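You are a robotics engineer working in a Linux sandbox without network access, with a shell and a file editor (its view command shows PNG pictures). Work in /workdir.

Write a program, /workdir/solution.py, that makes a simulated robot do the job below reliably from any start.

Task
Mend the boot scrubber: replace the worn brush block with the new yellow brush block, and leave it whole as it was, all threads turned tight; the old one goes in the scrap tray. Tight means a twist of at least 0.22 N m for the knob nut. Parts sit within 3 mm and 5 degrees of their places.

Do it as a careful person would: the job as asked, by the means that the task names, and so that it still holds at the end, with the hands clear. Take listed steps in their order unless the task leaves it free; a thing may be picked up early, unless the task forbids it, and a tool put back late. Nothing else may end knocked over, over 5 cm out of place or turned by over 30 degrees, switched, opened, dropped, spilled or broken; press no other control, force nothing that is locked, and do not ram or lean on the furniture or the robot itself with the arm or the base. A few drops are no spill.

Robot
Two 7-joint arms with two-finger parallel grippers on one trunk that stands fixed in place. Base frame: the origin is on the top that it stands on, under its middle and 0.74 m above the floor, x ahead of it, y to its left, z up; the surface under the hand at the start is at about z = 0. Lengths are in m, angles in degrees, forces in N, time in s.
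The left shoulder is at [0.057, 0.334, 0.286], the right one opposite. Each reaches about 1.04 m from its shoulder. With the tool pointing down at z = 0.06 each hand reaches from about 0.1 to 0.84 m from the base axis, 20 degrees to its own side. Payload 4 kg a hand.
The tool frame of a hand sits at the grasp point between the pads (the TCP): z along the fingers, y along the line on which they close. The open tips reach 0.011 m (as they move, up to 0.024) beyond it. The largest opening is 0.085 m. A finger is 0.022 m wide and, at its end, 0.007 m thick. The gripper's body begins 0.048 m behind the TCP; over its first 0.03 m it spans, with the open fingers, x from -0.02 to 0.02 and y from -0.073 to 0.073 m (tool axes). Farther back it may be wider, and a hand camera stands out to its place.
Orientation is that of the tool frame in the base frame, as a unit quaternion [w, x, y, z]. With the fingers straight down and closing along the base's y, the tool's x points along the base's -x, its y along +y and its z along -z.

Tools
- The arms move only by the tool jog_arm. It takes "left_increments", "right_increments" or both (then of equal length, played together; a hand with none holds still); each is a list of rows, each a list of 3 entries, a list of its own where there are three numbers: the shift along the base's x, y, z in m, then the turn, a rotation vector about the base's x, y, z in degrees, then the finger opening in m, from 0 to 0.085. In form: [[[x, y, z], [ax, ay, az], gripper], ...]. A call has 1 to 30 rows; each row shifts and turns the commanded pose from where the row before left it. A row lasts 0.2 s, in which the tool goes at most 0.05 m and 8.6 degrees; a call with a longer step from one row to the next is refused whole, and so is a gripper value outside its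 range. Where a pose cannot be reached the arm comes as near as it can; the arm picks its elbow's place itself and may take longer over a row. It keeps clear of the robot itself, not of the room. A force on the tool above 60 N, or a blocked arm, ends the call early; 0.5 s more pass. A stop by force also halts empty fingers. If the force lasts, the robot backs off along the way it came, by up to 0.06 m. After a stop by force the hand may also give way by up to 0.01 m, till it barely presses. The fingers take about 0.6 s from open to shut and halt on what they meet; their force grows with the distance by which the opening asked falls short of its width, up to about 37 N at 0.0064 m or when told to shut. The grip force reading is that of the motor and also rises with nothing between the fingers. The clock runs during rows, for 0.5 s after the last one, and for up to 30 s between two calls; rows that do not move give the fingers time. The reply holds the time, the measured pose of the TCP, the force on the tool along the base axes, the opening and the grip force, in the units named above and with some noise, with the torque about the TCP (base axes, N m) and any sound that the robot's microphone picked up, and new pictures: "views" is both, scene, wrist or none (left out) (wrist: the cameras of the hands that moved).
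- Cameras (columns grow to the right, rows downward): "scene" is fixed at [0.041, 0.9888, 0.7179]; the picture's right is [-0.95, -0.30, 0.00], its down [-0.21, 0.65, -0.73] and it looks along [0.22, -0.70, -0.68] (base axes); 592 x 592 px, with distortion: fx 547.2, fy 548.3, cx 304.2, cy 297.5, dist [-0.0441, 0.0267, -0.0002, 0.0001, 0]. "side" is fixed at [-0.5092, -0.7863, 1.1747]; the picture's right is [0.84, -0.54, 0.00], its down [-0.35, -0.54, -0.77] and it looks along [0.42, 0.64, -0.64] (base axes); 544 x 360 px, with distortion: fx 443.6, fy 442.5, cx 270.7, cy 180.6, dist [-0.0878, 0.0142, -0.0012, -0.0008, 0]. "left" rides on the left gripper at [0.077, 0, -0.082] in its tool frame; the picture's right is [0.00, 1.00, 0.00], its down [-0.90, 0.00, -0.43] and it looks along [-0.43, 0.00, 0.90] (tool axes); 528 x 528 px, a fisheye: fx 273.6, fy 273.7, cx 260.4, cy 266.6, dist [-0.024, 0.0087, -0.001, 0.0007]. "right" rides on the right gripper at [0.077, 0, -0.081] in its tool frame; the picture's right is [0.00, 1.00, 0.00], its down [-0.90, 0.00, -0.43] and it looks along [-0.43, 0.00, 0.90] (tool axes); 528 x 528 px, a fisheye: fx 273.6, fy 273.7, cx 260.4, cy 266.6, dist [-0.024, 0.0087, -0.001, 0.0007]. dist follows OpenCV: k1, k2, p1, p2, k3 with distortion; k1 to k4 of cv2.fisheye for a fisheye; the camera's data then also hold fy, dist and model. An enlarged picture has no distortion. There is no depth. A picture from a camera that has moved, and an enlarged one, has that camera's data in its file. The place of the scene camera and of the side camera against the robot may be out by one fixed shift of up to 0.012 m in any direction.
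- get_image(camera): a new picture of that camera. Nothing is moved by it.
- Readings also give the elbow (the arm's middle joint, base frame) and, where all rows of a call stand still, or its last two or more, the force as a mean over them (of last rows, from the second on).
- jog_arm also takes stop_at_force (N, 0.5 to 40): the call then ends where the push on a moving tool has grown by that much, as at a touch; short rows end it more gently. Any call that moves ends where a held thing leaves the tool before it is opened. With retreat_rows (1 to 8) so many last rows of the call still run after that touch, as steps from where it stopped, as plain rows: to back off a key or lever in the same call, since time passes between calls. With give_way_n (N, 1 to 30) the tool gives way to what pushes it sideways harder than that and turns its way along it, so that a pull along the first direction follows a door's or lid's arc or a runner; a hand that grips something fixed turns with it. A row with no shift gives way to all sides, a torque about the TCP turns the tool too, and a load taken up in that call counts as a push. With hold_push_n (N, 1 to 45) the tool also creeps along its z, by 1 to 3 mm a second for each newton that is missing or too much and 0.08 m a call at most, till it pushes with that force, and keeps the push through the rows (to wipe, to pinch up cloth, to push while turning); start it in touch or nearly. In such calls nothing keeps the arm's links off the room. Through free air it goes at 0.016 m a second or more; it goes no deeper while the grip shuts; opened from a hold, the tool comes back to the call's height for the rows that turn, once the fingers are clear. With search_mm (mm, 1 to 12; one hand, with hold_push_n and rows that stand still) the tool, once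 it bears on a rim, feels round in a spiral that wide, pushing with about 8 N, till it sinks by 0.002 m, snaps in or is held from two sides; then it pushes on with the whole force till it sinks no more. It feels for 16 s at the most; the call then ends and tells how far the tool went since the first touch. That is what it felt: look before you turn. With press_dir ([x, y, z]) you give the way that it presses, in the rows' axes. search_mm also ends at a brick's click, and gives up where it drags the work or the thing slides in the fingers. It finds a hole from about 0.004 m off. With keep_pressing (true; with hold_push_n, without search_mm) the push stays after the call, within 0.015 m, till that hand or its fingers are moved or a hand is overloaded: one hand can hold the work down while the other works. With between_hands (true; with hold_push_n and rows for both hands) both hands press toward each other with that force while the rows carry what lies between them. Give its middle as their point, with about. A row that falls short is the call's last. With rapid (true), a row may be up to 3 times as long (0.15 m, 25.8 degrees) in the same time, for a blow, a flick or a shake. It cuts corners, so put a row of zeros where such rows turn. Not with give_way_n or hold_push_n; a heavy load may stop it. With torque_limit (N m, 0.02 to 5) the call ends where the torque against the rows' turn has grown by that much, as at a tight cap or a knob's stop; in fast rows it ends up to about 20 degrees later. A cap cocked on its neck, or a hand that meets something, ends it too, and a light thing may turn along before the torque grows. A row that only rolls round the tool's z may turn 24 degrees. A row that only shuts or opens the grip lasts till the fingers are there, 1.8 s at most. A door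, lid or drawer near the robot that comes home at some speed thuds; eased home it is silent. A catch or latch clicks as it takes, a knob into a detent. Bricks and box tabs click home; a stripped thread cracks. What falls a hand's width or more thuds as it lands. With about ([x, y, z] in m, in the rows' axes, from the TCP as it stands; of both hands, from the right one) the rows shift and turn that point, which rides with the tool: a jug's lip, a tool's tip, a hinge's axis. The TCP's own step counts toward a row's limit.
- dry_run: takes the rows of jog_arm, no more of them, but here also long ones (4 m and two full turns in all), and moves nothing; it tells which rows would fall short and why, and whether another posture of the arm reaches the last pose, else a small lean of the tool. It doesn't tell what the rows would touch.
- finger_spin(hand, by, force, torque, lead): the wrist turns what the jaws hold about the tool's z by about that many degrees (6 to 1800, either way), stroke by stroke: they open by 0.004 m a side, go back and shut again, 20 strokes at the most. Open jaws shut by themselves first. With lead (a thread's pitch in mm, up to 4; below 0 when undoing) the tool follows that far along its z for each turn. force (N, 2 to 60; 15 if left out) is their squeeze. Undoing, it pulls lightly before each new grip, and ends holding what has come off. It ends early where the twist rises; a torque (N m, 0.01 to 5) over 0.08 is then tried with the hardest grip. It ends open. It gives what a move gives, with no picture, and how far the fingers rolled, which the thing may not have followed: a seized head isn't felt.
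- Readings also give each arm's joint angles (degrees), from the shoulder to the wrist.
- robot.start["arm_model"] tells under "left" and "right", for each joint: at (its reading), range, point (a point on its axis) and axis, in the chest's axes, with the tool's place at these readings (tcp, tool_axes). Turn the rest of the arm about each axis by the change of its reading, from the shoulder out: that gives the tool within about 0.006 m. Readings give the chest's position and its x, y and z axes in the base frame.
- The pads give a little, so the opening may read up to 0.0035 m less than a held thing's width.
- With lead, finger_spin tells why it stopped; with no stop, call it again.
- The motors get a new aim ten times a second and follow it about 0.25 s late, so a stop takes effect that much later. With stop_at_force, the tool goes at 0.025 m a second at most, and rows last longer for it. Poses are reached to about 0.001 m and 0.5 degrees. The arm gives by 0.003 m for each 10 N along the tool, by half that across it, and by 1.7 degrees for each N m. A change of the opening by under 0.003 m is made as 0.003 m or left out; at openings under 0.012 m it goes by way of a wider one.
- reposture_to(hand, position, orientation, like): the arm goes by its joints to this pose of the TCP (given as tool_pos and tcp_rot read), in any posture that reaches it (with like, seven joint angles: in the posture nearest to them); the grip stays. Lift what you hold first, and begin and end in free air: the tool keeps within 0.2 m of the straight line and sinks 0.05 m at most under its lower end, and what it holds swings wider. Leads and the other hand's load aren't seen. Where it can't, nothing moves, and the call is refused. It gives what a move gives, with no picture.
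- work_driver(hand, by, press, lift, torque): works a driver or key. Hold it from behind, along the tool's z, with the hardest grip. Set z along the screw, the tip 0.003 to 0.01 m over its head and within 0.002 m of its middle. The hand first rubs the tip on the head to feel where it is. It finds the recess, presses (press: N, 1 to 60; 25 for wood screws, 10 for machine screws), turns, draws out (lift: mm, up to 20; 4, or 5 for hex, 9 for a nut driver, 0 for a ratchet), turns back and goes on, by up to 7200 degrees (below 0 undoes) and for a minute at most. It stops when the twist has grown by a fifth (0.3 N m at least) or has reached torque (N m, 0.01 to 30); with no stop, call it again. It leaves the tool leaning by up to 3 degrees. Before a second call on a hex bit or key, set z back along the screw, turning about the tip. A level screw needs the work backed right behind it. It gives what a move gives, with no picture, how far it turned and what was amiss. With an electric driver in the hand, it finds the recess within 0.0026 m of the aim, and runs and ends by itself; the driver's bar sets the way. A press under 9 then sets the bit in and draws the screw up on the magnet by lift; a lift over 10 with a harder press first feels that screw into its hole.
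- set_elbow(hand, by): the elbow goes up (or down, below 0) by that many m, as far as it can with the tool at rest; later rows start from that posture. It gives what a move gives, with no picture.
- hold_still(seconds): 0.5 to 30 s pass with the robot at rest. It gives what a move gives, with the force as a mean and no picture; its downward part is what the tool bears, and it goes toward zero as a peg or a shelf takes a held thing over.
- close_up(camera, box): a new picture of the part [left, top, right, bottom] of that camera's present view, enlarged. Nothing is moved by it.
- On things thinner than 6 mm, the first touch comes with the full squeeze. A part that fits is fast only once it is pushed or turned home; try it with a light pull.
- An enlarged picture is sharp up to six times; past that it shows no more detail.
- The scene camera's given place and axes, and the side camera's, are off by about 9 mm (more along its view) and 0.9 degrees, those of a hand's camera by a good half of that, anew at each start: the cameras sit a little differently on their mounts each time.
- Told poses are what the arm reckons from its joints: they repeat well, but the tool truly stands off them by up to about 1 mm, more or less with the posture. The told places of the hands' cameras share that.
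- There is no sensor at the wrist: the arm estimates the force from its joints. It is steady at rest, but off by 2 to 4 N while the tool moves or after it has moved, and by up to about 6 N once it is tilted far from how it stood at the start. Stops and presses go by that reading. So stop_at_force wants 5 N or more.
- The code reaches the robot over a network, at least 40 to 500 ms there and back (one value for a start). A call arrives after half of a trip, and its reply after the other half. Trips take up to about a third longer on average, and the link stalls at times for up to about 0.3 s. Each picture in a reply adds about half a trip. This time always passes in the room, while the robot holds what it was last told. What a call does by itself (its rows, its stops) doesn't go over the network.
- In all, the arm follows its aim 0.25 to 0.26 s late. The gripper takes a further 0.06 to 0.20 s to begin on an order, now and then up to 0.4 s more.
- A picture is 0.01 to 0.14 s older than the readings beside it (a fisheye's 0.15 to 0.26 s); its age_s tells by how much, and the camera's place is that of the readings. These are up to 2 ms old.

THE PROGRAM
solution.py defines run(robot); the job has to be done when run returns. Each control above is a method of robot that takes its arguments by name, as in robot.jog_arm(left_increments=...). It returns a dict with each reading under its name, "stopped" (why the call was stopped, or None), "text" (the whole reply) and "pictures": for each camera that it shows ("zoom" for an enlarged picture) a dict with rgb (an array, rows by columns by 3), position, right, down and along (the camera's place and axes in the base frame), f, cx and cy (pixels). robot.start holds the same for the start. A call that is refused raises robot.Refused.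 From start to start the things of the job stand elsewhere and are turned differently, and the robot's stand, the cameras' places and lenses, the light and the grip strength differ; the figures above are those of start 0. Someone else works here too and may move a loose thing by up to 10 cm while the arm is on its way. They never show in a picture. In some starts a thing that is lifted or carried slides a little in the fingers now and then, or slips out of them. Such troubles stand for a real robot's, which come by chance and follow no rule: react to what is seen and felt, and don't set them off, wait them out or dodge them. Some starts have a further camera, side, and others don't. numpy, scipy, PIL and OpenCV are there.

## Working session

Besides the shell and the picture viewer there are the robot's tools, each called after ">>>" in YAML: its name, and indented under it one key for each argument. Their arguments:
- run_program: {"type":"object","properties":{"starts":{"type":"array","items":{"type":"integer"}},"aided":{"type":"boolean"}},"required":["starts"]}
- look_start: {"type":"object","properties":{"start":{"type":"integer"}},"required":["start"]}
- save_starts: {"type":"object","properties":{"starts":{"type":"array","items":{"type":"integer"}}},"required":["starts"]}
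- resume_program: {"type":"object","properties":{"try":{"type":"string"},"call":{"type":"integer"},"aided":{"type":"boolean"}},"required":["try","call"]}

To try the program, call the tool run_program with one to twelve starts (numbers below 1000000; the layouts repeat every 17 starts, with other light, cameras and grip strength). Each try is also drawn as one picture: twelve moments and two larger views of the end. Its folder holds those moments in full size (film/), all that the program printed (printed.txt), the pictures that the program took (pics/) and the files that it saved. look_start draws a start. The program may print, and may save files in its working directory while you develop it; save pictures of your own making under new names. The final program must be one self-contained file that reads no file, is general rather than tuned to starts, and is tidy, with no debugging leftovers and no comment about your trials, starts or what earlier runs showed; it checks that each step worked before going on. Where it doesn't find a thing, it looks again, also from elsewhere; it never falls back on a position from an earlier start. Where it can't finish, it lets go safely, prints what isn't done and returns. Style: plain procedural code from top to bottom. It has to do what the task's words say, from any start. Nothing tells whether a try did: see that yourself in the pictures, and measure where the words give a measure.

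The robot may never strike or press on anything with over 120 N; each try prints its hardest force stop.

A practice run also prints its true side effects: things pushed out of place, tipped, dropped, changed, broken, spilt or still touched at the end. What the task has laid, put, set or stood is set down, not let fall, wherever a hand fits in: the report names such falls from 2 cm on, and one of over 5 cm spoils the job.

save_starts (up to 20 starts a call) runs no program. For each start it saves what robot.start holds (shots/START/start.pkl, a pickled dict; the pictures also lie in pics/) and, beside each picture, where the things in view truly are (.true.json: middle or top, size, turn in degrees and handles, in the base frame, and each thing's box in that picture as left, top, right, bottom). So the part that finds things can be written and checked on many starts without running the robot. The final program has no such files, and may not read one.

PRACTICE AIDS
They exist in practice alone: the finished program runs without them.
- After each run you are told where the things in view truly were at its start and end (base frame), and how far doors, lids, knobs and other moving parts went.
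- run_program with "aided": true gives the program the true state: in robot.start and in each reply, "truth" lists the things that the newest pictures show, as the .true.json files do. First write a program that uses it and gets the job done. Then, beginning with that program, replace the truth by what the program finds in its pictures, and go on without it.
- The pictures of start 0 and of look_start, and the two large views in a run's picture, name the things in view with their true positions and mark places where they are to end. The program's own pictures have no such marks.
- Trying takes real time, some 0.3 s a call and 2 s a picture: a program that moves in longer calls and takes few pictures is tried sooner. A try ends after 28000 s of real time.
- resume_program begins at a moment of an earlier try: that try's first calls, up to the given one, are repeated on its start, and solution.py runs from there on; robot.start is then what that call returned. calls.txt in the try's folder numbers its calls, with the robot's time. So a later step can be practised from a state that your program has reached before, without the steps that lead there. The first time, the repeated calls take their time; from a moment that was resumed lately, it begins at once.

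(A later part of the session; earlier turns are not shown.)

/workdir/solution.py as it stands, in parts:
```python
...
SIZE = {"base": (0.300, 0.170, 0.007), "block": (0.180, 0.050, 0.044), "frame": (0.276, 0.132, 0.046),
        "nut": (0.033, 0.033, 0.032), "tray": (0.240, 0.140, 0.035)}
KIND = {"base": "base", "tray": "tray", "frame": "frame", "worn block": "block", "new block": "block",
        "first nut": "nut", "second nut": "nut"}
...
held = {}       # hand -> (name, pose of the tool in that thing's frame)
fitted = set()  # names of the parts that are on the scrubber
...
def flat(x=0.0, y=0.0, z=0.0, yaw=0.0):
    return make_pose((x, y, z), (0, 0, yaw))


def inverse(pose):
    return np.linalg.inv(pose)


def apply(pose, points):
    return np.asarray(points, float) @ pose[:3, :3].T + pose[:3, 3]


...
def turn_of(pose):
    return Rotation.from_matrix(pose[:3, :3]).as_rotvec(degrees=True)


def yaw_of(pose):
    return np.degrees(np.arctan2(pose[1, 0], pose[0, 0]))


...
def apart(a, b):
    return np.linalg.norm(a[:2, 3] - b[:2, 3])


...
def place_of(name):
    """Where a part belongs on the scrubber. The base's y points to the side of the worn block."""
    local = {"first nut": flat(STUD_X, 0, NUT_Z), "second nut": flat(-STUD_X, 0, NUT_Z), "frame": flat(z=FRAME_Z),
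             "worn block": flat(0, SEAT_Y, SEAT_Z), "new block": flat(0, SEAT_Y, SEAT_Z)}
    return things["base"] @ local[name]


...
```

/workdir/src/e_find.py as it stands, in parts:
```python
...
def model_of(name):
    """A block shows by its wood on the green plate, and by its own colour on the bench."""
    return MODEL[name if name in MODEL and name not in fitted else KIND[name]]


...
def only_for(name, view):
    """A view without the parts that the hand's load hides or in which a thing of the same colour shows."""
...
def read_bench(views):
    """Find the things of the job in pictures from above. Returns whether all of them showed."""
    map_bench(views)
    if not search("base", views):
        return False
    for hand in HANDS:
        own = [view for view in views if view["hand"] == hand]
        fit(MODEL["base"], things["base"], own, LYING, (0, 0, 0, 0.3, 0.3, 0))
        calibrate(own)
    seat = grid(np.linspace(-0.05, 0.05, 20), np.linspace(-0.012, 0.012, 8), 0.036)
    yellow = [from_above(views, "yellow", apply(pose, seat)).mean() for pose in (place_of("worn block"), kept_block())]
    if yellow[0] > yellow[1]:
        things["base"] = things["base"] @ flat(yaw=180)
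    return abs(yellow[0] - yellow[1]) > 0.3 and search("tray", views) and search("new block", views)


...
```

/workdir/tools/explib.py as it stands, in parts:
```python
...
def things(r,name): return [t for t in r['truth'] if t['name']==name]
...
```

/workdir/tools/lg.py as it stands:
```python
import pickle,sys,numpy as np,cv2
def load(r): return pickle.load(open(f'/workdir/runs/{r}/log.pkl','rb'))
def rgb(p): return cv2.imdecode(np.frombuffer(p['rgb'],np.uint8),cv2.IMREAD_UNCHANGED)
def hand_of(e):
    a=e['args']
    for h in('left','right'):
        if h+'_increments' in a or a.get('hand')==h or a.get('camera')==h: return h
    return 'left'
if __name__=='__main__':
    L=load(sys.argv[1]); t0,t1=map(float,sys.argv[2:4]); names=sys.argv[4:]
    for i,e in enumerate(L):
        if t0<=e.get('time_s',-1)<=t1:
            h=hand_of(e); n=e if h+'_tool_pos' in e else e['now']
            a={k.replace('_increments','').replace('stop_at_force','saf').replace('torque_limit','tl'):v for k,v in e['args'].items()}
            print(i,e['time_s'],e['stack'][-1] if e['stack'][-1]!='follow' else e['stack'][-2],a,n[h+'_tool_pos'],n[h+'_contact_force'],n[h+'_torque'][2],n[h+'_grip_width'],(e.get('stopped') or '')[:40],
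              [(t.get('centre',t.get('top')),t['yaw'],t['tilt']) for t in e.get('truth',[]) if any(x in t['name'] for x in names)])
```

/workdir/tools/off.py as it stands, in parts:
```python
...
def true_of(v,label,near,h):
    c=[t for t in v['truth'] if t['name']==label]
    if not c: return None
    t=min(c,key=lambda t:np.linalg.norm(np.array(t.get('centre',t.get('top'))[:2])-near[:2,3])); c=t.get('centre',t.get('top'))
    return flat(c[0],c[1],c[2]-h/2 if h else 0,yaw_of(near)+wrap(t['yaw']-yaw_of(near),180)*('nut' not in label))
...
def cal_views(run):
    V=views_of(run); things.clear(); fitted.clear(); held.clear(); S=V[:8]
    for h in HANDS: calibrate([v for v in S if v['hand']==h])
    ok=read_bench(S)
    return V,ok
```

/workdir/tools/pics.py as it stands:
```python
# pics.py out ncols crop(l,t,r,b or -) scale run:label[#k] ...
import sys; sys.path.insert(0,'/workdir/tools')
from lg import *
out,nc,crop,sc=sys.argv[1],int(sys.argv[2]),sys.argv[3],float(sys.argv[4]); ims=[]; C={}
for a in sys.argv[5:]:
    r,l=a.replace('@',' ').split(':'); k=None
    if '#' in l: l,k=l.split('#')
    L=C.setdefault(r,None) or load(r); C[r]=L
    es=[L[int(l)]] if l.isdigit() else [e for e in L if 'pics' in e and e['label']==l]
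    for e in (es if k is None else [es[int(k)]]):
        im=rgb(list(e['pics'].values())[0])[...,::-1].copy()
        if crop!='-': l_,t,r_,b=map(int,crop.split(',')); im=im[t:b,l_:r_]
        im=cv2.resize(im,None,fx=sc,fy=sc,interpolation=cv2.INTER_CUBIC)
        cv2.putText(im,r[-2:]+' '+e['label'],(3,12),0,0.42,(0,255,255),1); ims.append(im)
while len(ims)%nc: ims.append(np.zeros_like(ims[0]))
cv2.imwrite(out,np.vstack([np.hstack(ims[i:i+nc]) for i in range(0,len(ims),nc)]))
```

View /workdir/view/a.png

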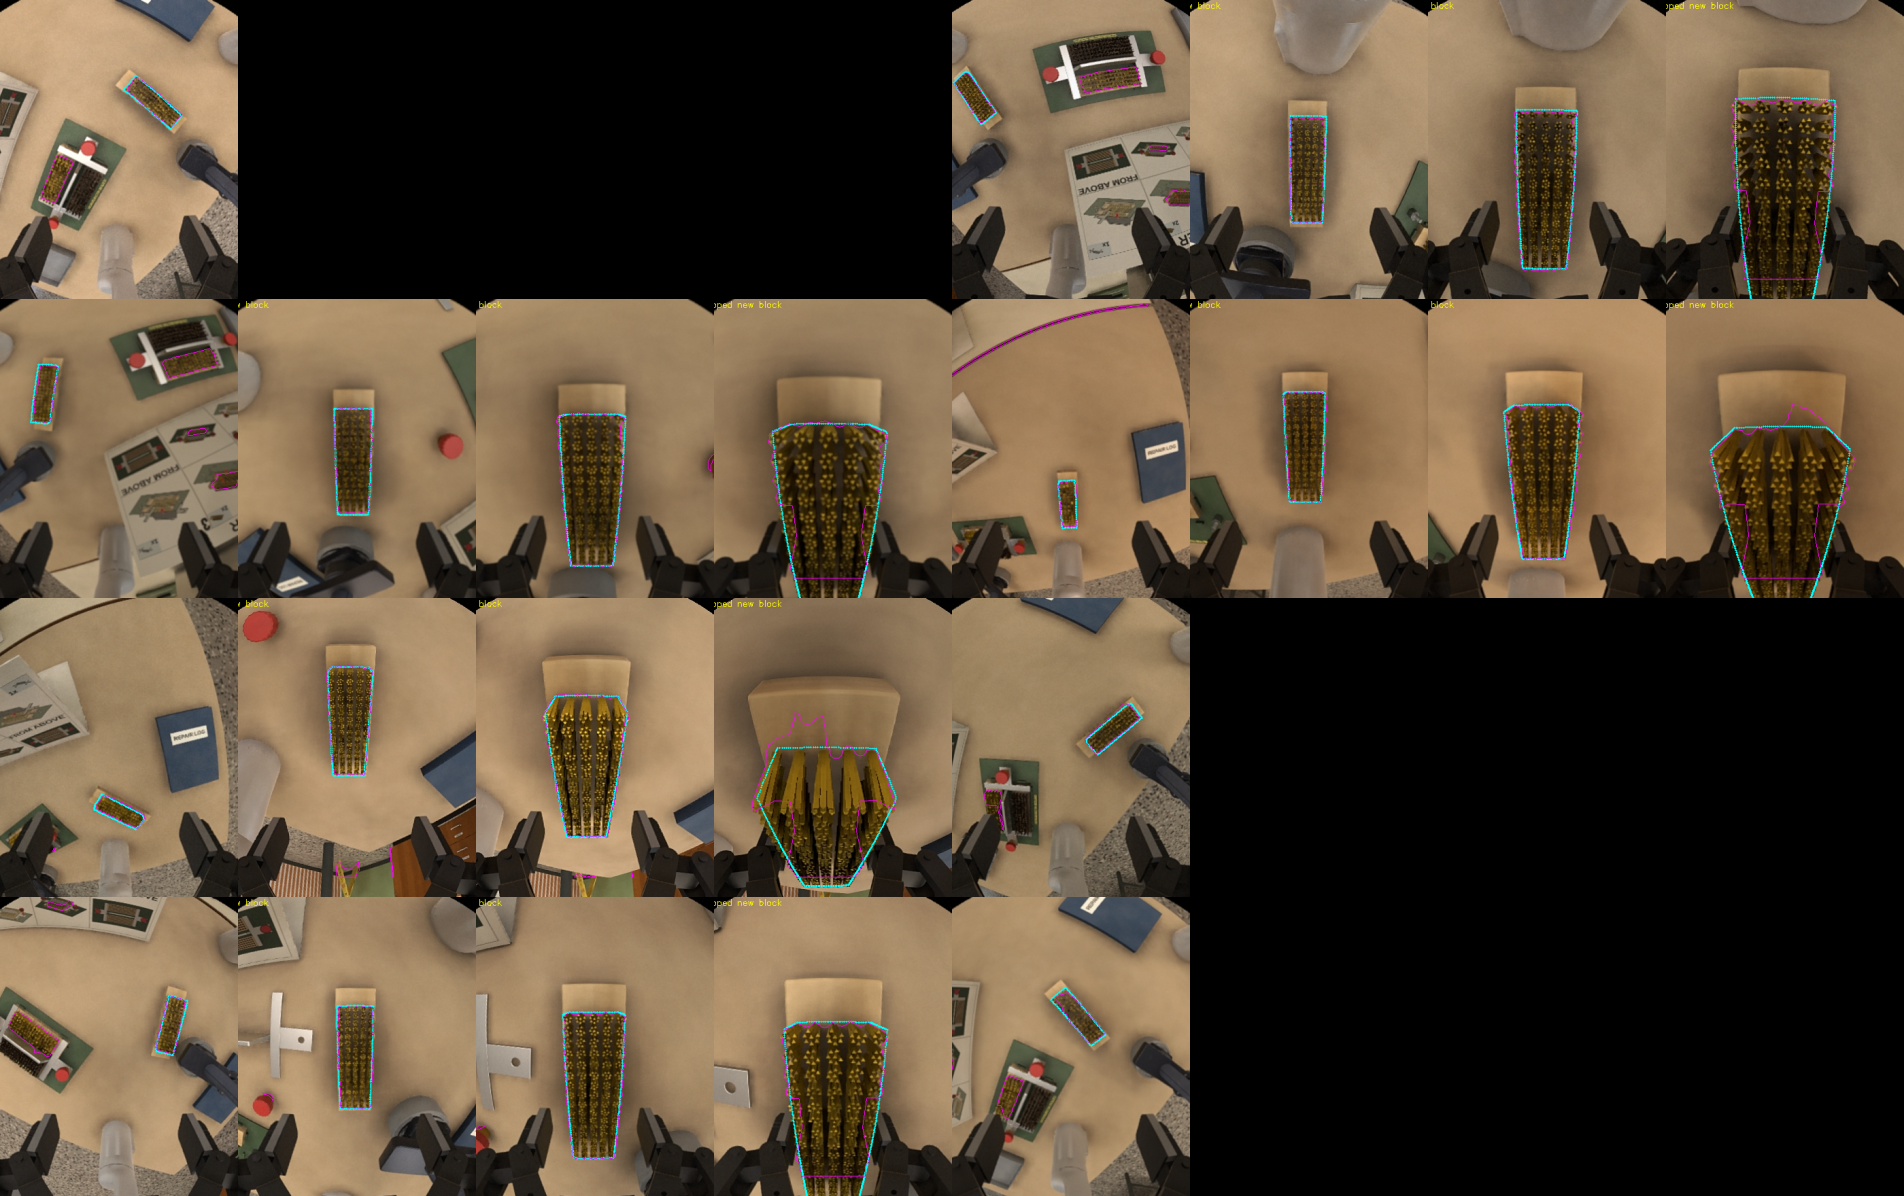

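```bash
cd /workdir && sed -i 's/yellow = \[from_above(views, "yellow"/yellow = [from_above(views, "tufts"/' src/e_find.py && cat > /tmp/ev.py <<'E'
exec(open('/workdir/tools/off.py').read())
from collections import defaultdict
LAB={'first nut':'knob nut','second nut':'knob nut','frame':'clamp frame','worn block':'worn brush block','new block':'yellow brush block'}
R=defaultdict(list)
for r in sys.argv[2:]:
    V,ok=cal_views(r); print(r,ok,end=' ')
    for v in V[8:]:
        w=v['label'].split(); name=next(n for n in LAB if v['label'].endswith(n)); kind=KIND[name]
        things.clear(); things.update(v['things']); held.clear(); held.update(v['held']); fitted.clear()
        near=v['tool']@inverse(held[v['hand']][1]) if v['hand'] in held else things[name]
        P=true_of(v,LAB[name],near,SIZE[kind][2])
        if P is None: continue
        on=apart(P,place_of(name))<0.01
        if on: fitted.add(name)
        if w[0]=='held':
            P2=P.copy(); P2[:3,:3]=near[:3,:3]
            p,q=fit(MODEL[kind],near,[only_for(name,v)],SLIDING); e=inverse(P2)@p
            R[(name if kind!='nut' else 'nut',w[1],on)].append([*(apply(e,[0,0,SIZE[kind][2]/2])-[0,0,SIZE[kind][2]/2])*1000,turn_of(e)[1],q])
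        else:
            if kind=='nut': P[:3,:3]=flat(yaw=yaw_of(v['tool']))[:3,:3]
            p,q=fit(model_of(name),P@flat(.002,.002),[only_for(name,v)],(0.01,0.01,float(sys.argv[1]),0,0,5)); e=inverse(P)@p
            R[(name if kind!='nut' else 'nut',w[0],on)].append([*e[:3,3]*1000,yaw_of(e),q])
        for k in list(v):
            if k not in('label',): v.pop(k)
print()
for k in sorted(R):
    a=np.array(R[k]); print(k,len(a),'med',np.median(a[:,:4],0).round(1),'max',np.abs(a[:,:4]).max(0).round(1),'q',np.sort(a[:,4])[[0,min(1,len(a)-1),len(a)//2]].round(2))
E
python3 /tmp/ev.py 0.0003 $(cd runs; ls -d 007*)
```

```text
007_start17 True 007_start18 True 007_start22 True 007_start24 True 007_start25 True 007_start28 True 007_start30 True 007_start32 True 
('frame', 'after', np.False_) 7 med [ 0.1  0.7 -0.2 -0.2] max [1.8 1.3 1.4 0.9] q [0.64 0.67 0.71]
('frame', 'after', np.True_) 5 med [-0.2  0.2 -0.3  0.4] max [1.9 1.6 3.5 0.8] q [0.64 0.64 0.64]
('frame', 'down', np.False_) 7 med [-0.2 -0.4 -6.7 -0.3] max [ 1.1  1.3 10.3  4.3] q [0.7  0.72 0.76]
('frame', 'down', np.True_) 5 med [ 0.1  0.4  0.2 -0.3] max [0.5 1.5 8.  5.3] q [0.71 0.76 0.84]
('frame', 'gripped', np.False_) 5 med [ 1.2 -0.1 -7.5  0.3] max [ 1.9  1.  12.2  5.3] q [0.71 0.75 0.76]
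('frame', 'gripped', np.True_) 7 med [ 0.3 -0.4 -0.8  0.2] max [0.8 1.1 6.  2.6] q [0.64 0.73 0.78]
('frame', 'high', np.False_) 5 med [0.3 0.8 0.1 0.2] max [1.1 1.5 1.4 0.9] q [0.65 0.68 0.68]
('frame', 'high', np.True_) 7 med [0.2 0.4 0.4 0.3] max [2.3 1.4 0.9 0.8] q [0.54 0.62 0.69]
('frame', 'hover', np.False_) 7 med [ 0.2 -0.3 -6.7 -0.1] max [ 1.   1.  10.8  4.4] q [0.68 0.74 0.75]
('frame', 'hover', np.True_) 5 med [ 0.1 -0.1 -2.3  0.1] max [0.4 1.5 7.4 2.8] q [0.76 0.83 0.86]
('frame', 'lifted', np.False_) 5 med [ 0.1  0.3 -8.  -0.4] max [ 1.1  1.1 11.9  5.3] q [0.7  0.73 0.75]
('frame', 'lifted', np.True_) 7 med [ 0.1 -0.1 -0.9  0.1] max [0.9 1.8 5.  1.9] q [0.76 0.78 0.85]
('frame', 'low', np.False_) 5 med [0.1 0.4 0.4 0.2] max [0.7 1.1 0.8 0.9] q [0.74 0.82 0.82]
('frame', 'low', np.True_) 7 med [ 0.  -0.   0.6  0.3] max [1.  1.4 1.8 0.8] q [0.58 0.69 0.79]
('frame', 'near', np.True_) 5 med [ 0.  -0.2 -1.   0.2] max [0.9 1.  7.4 3.5] q [0.68 0.76 0.77]
('new block', 'after', np.True_) 5 med [-0.1  0.6  0.  -0.1] max [1.7 0.7 3.5 0.7] q [0.22 0.49 0.61]
('new block', 'down', np.True_) 5 med [0.  0.4 0.5 0.6] max [4.2 0.8 1.6 2.5] q [0.04 0.9  0.91]
('new block', 'gripped', np.False_) 5 med [-0.4  0.   0.1  0. ] max [0.7 0.4 3.9 0. ] q [0. 0. 0.]
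('new block', 'high', np.False_) 6 med [-0.5 -0.3  4.7  0.3] max [1.9 0.9 7.6 0.6] q [0.47 0.52 0.64]
('new block', 'hover', np.True_) 5 med [-0.1  0.1  1.4  0.3] max [8.3 0.7 3.3 1.4] q [0.   0.24 0.37]
('new block', 'lifted', np.False_) 5 med [-0.6  0.   0.3 -0. ] max [1.3 0.8 4.1 0. ] q [0. 0. 0.]
('new block', 'low', np.False_) 6 med [-0.5 -0.5  2.1  0.3] max [45.2  4.5  4.4  0.5] q [0.01 0.33 0.5 ]
('new block', 'near', np.True_) 5 med [ 0.   0.3  0.7 -0.2] max [7.7 0.8 1.3 2.1] q [0.02 0.87 0.91]
('nut', 'after', np.False_) 15 med [0.7 0.1 0.1 0.7] max [1.7 4.5 1.5 5.1] q [0.43 0.69 0.85]
('nut', 'down', np.False_) 15 med [ 0.  -0.3 -0.8  0.8] max [ 1.7 27.  21.   2.7] q [0.26 0.62 0.68]
('nut', 'down', np.True_) 9 med [-0.6 -0.5 -1.3 -0.3] max [5.2 2.7 3.2 5.4] q [0.47 0.54 0.62]
('nut', 'gripped', np.False_) 10 med [ 0.  -0.5 -0.7  0.3] max [1.6 0.8 1.8 1.1] q [0.51 0.62 0.74]
('nut', 'high', np.False_) 11 med [ 0.3 -0.5  0.1 -1.4] max [2.  2.  0.2 7.1] q [0.   0.83 0.85]
('nut', 'high', np.True_) 15 med [ 1.1  0.2 -0.   1.5] max [ 2.   2.   0.  46.9] q [0.75 0.8  0.89]
('nut', 'hover', np.False_) 15 med [-0.  -0.4 -1.   0.6] max [ 1.7 31.4 24.3  7. ] q [0.19 0.65 0.71]
('nut', 'hover', np.True_) 9 med [-0.2 -0.3 -0.7  0.1] max [ 2.4  2.4  5.9 12. ] q [0.41 0.6  0.62]
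('nut', 'lifted', np.False_) 1 med [-190.     0.    48.9   -0. ] max [190.    0.   48.9   0. ] q [0. 0. 0.]
('nut', 'lifted', np.True_) 15 med [-0.2 -0.4 -0.8  0.5] max [ 2.1 31.7 24.1  1.6] q [0.18 0.54 0.67]
('nut', 'low', np.False_) 10 med [-0.3 -0.5  0.1  2.5] max [ 1.2  1.6  1.1 14.3] q [0.68 0.7  0.77]
('nut', 'low', np.True_) 15 med [0.7 0.  0.5 0.8] max [ 1.9  1.2  1.5 19.2] q [0.71 0.72 0.78]
('nut', 'round', np.False_) 2 med [2. 2. 0. 0.] max [2. 2. 0. 0.] q [0. 0. 0.]
('nut', 'round', np.True_) 30 med [ 0.1 -0.  -0.1  0.7] max [ 1.6  2.   1.8 12.4] q [0.74 0.75 0.86]
('nut', 'started', np.False_) 2 med [  3.8   3.2   0.  -10.6] max [ 8.4  6.4  0.  19.9] q [0.06 0.31 0.31]
('nut', 'started', np.True_) 7 med [-0.  -0.  -0.5  0.7] max [0.6 0.9 1.3 2.6] q [0.78 0.82 0.86]
('nut', 'tight', np.False_) 2 med [ 1.9 -0.3 -0.  -0.8] max [2.  2.5 0.  1.6] q [0.   0.39 0.39]
('nut', 'tight', np.True_) 7 med [-0.3  0.5 -0.1 -0. ] max [0.5 0.9 0.8 2.1] q [0.71 0.78 0.85]
('worn block', 'after', np.False_) 6 med [  1.8  -0.  -10.7   0.1] max [16.5  2.6 41.9  1.7] q [0.23 0.28 0.3 ]
('worn block', 'down', np.False_) 6 med [-0.3 -0.5  1.5 -0. ] max [0.7 1.3 3.6 0. ] q [0. 0. 0.]
('worn block', 'gripped', np.True_) 6 med [ 0.   0.1 -0.3  0.8] max [1.  1.4 5.6 3.4] q [0.51 0.76 0.87]
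('worn block', 'high', np.True_) 7 med [-0.5 -0.6 -0.7  0.3] max [1.4 1.4 1.8 0.5] q [0.59 0.63 0.65]
('worn block', 'hover', np.False_) 6 med [ 0.2 -0.1  1.5 -0. ] max [1.5 1.  3.3 0. ] q [0. 0. 0.]
('worn block', 'lifted', np.True_) 6 med [-0.1 -0.   0.5  0.5] max [2.8 1.2 1.8 5. ] q [0.   0.37 0.44]
('worn block', 'low', np.True_) 7 med [-0.1 -0.7  0.   0.2] max [1.4 1.5 3.4 0.8] q [0.51 0.56 0.81]
('worn block', 'near', np.False_) 6 med [-0.2 -0.4  1.5  0. ] max [0.9 1.2 3.6 0. ] q [0. 0. 0.]
```

```bash
cd /workdir && python3 tools/pics.py view/a.png 4 - 0.72 007_start{18,25,22,24}:held@near@new@block#0 007_start{18,25,22,24}:after@worn@block#0
```

```text
(no output)
```

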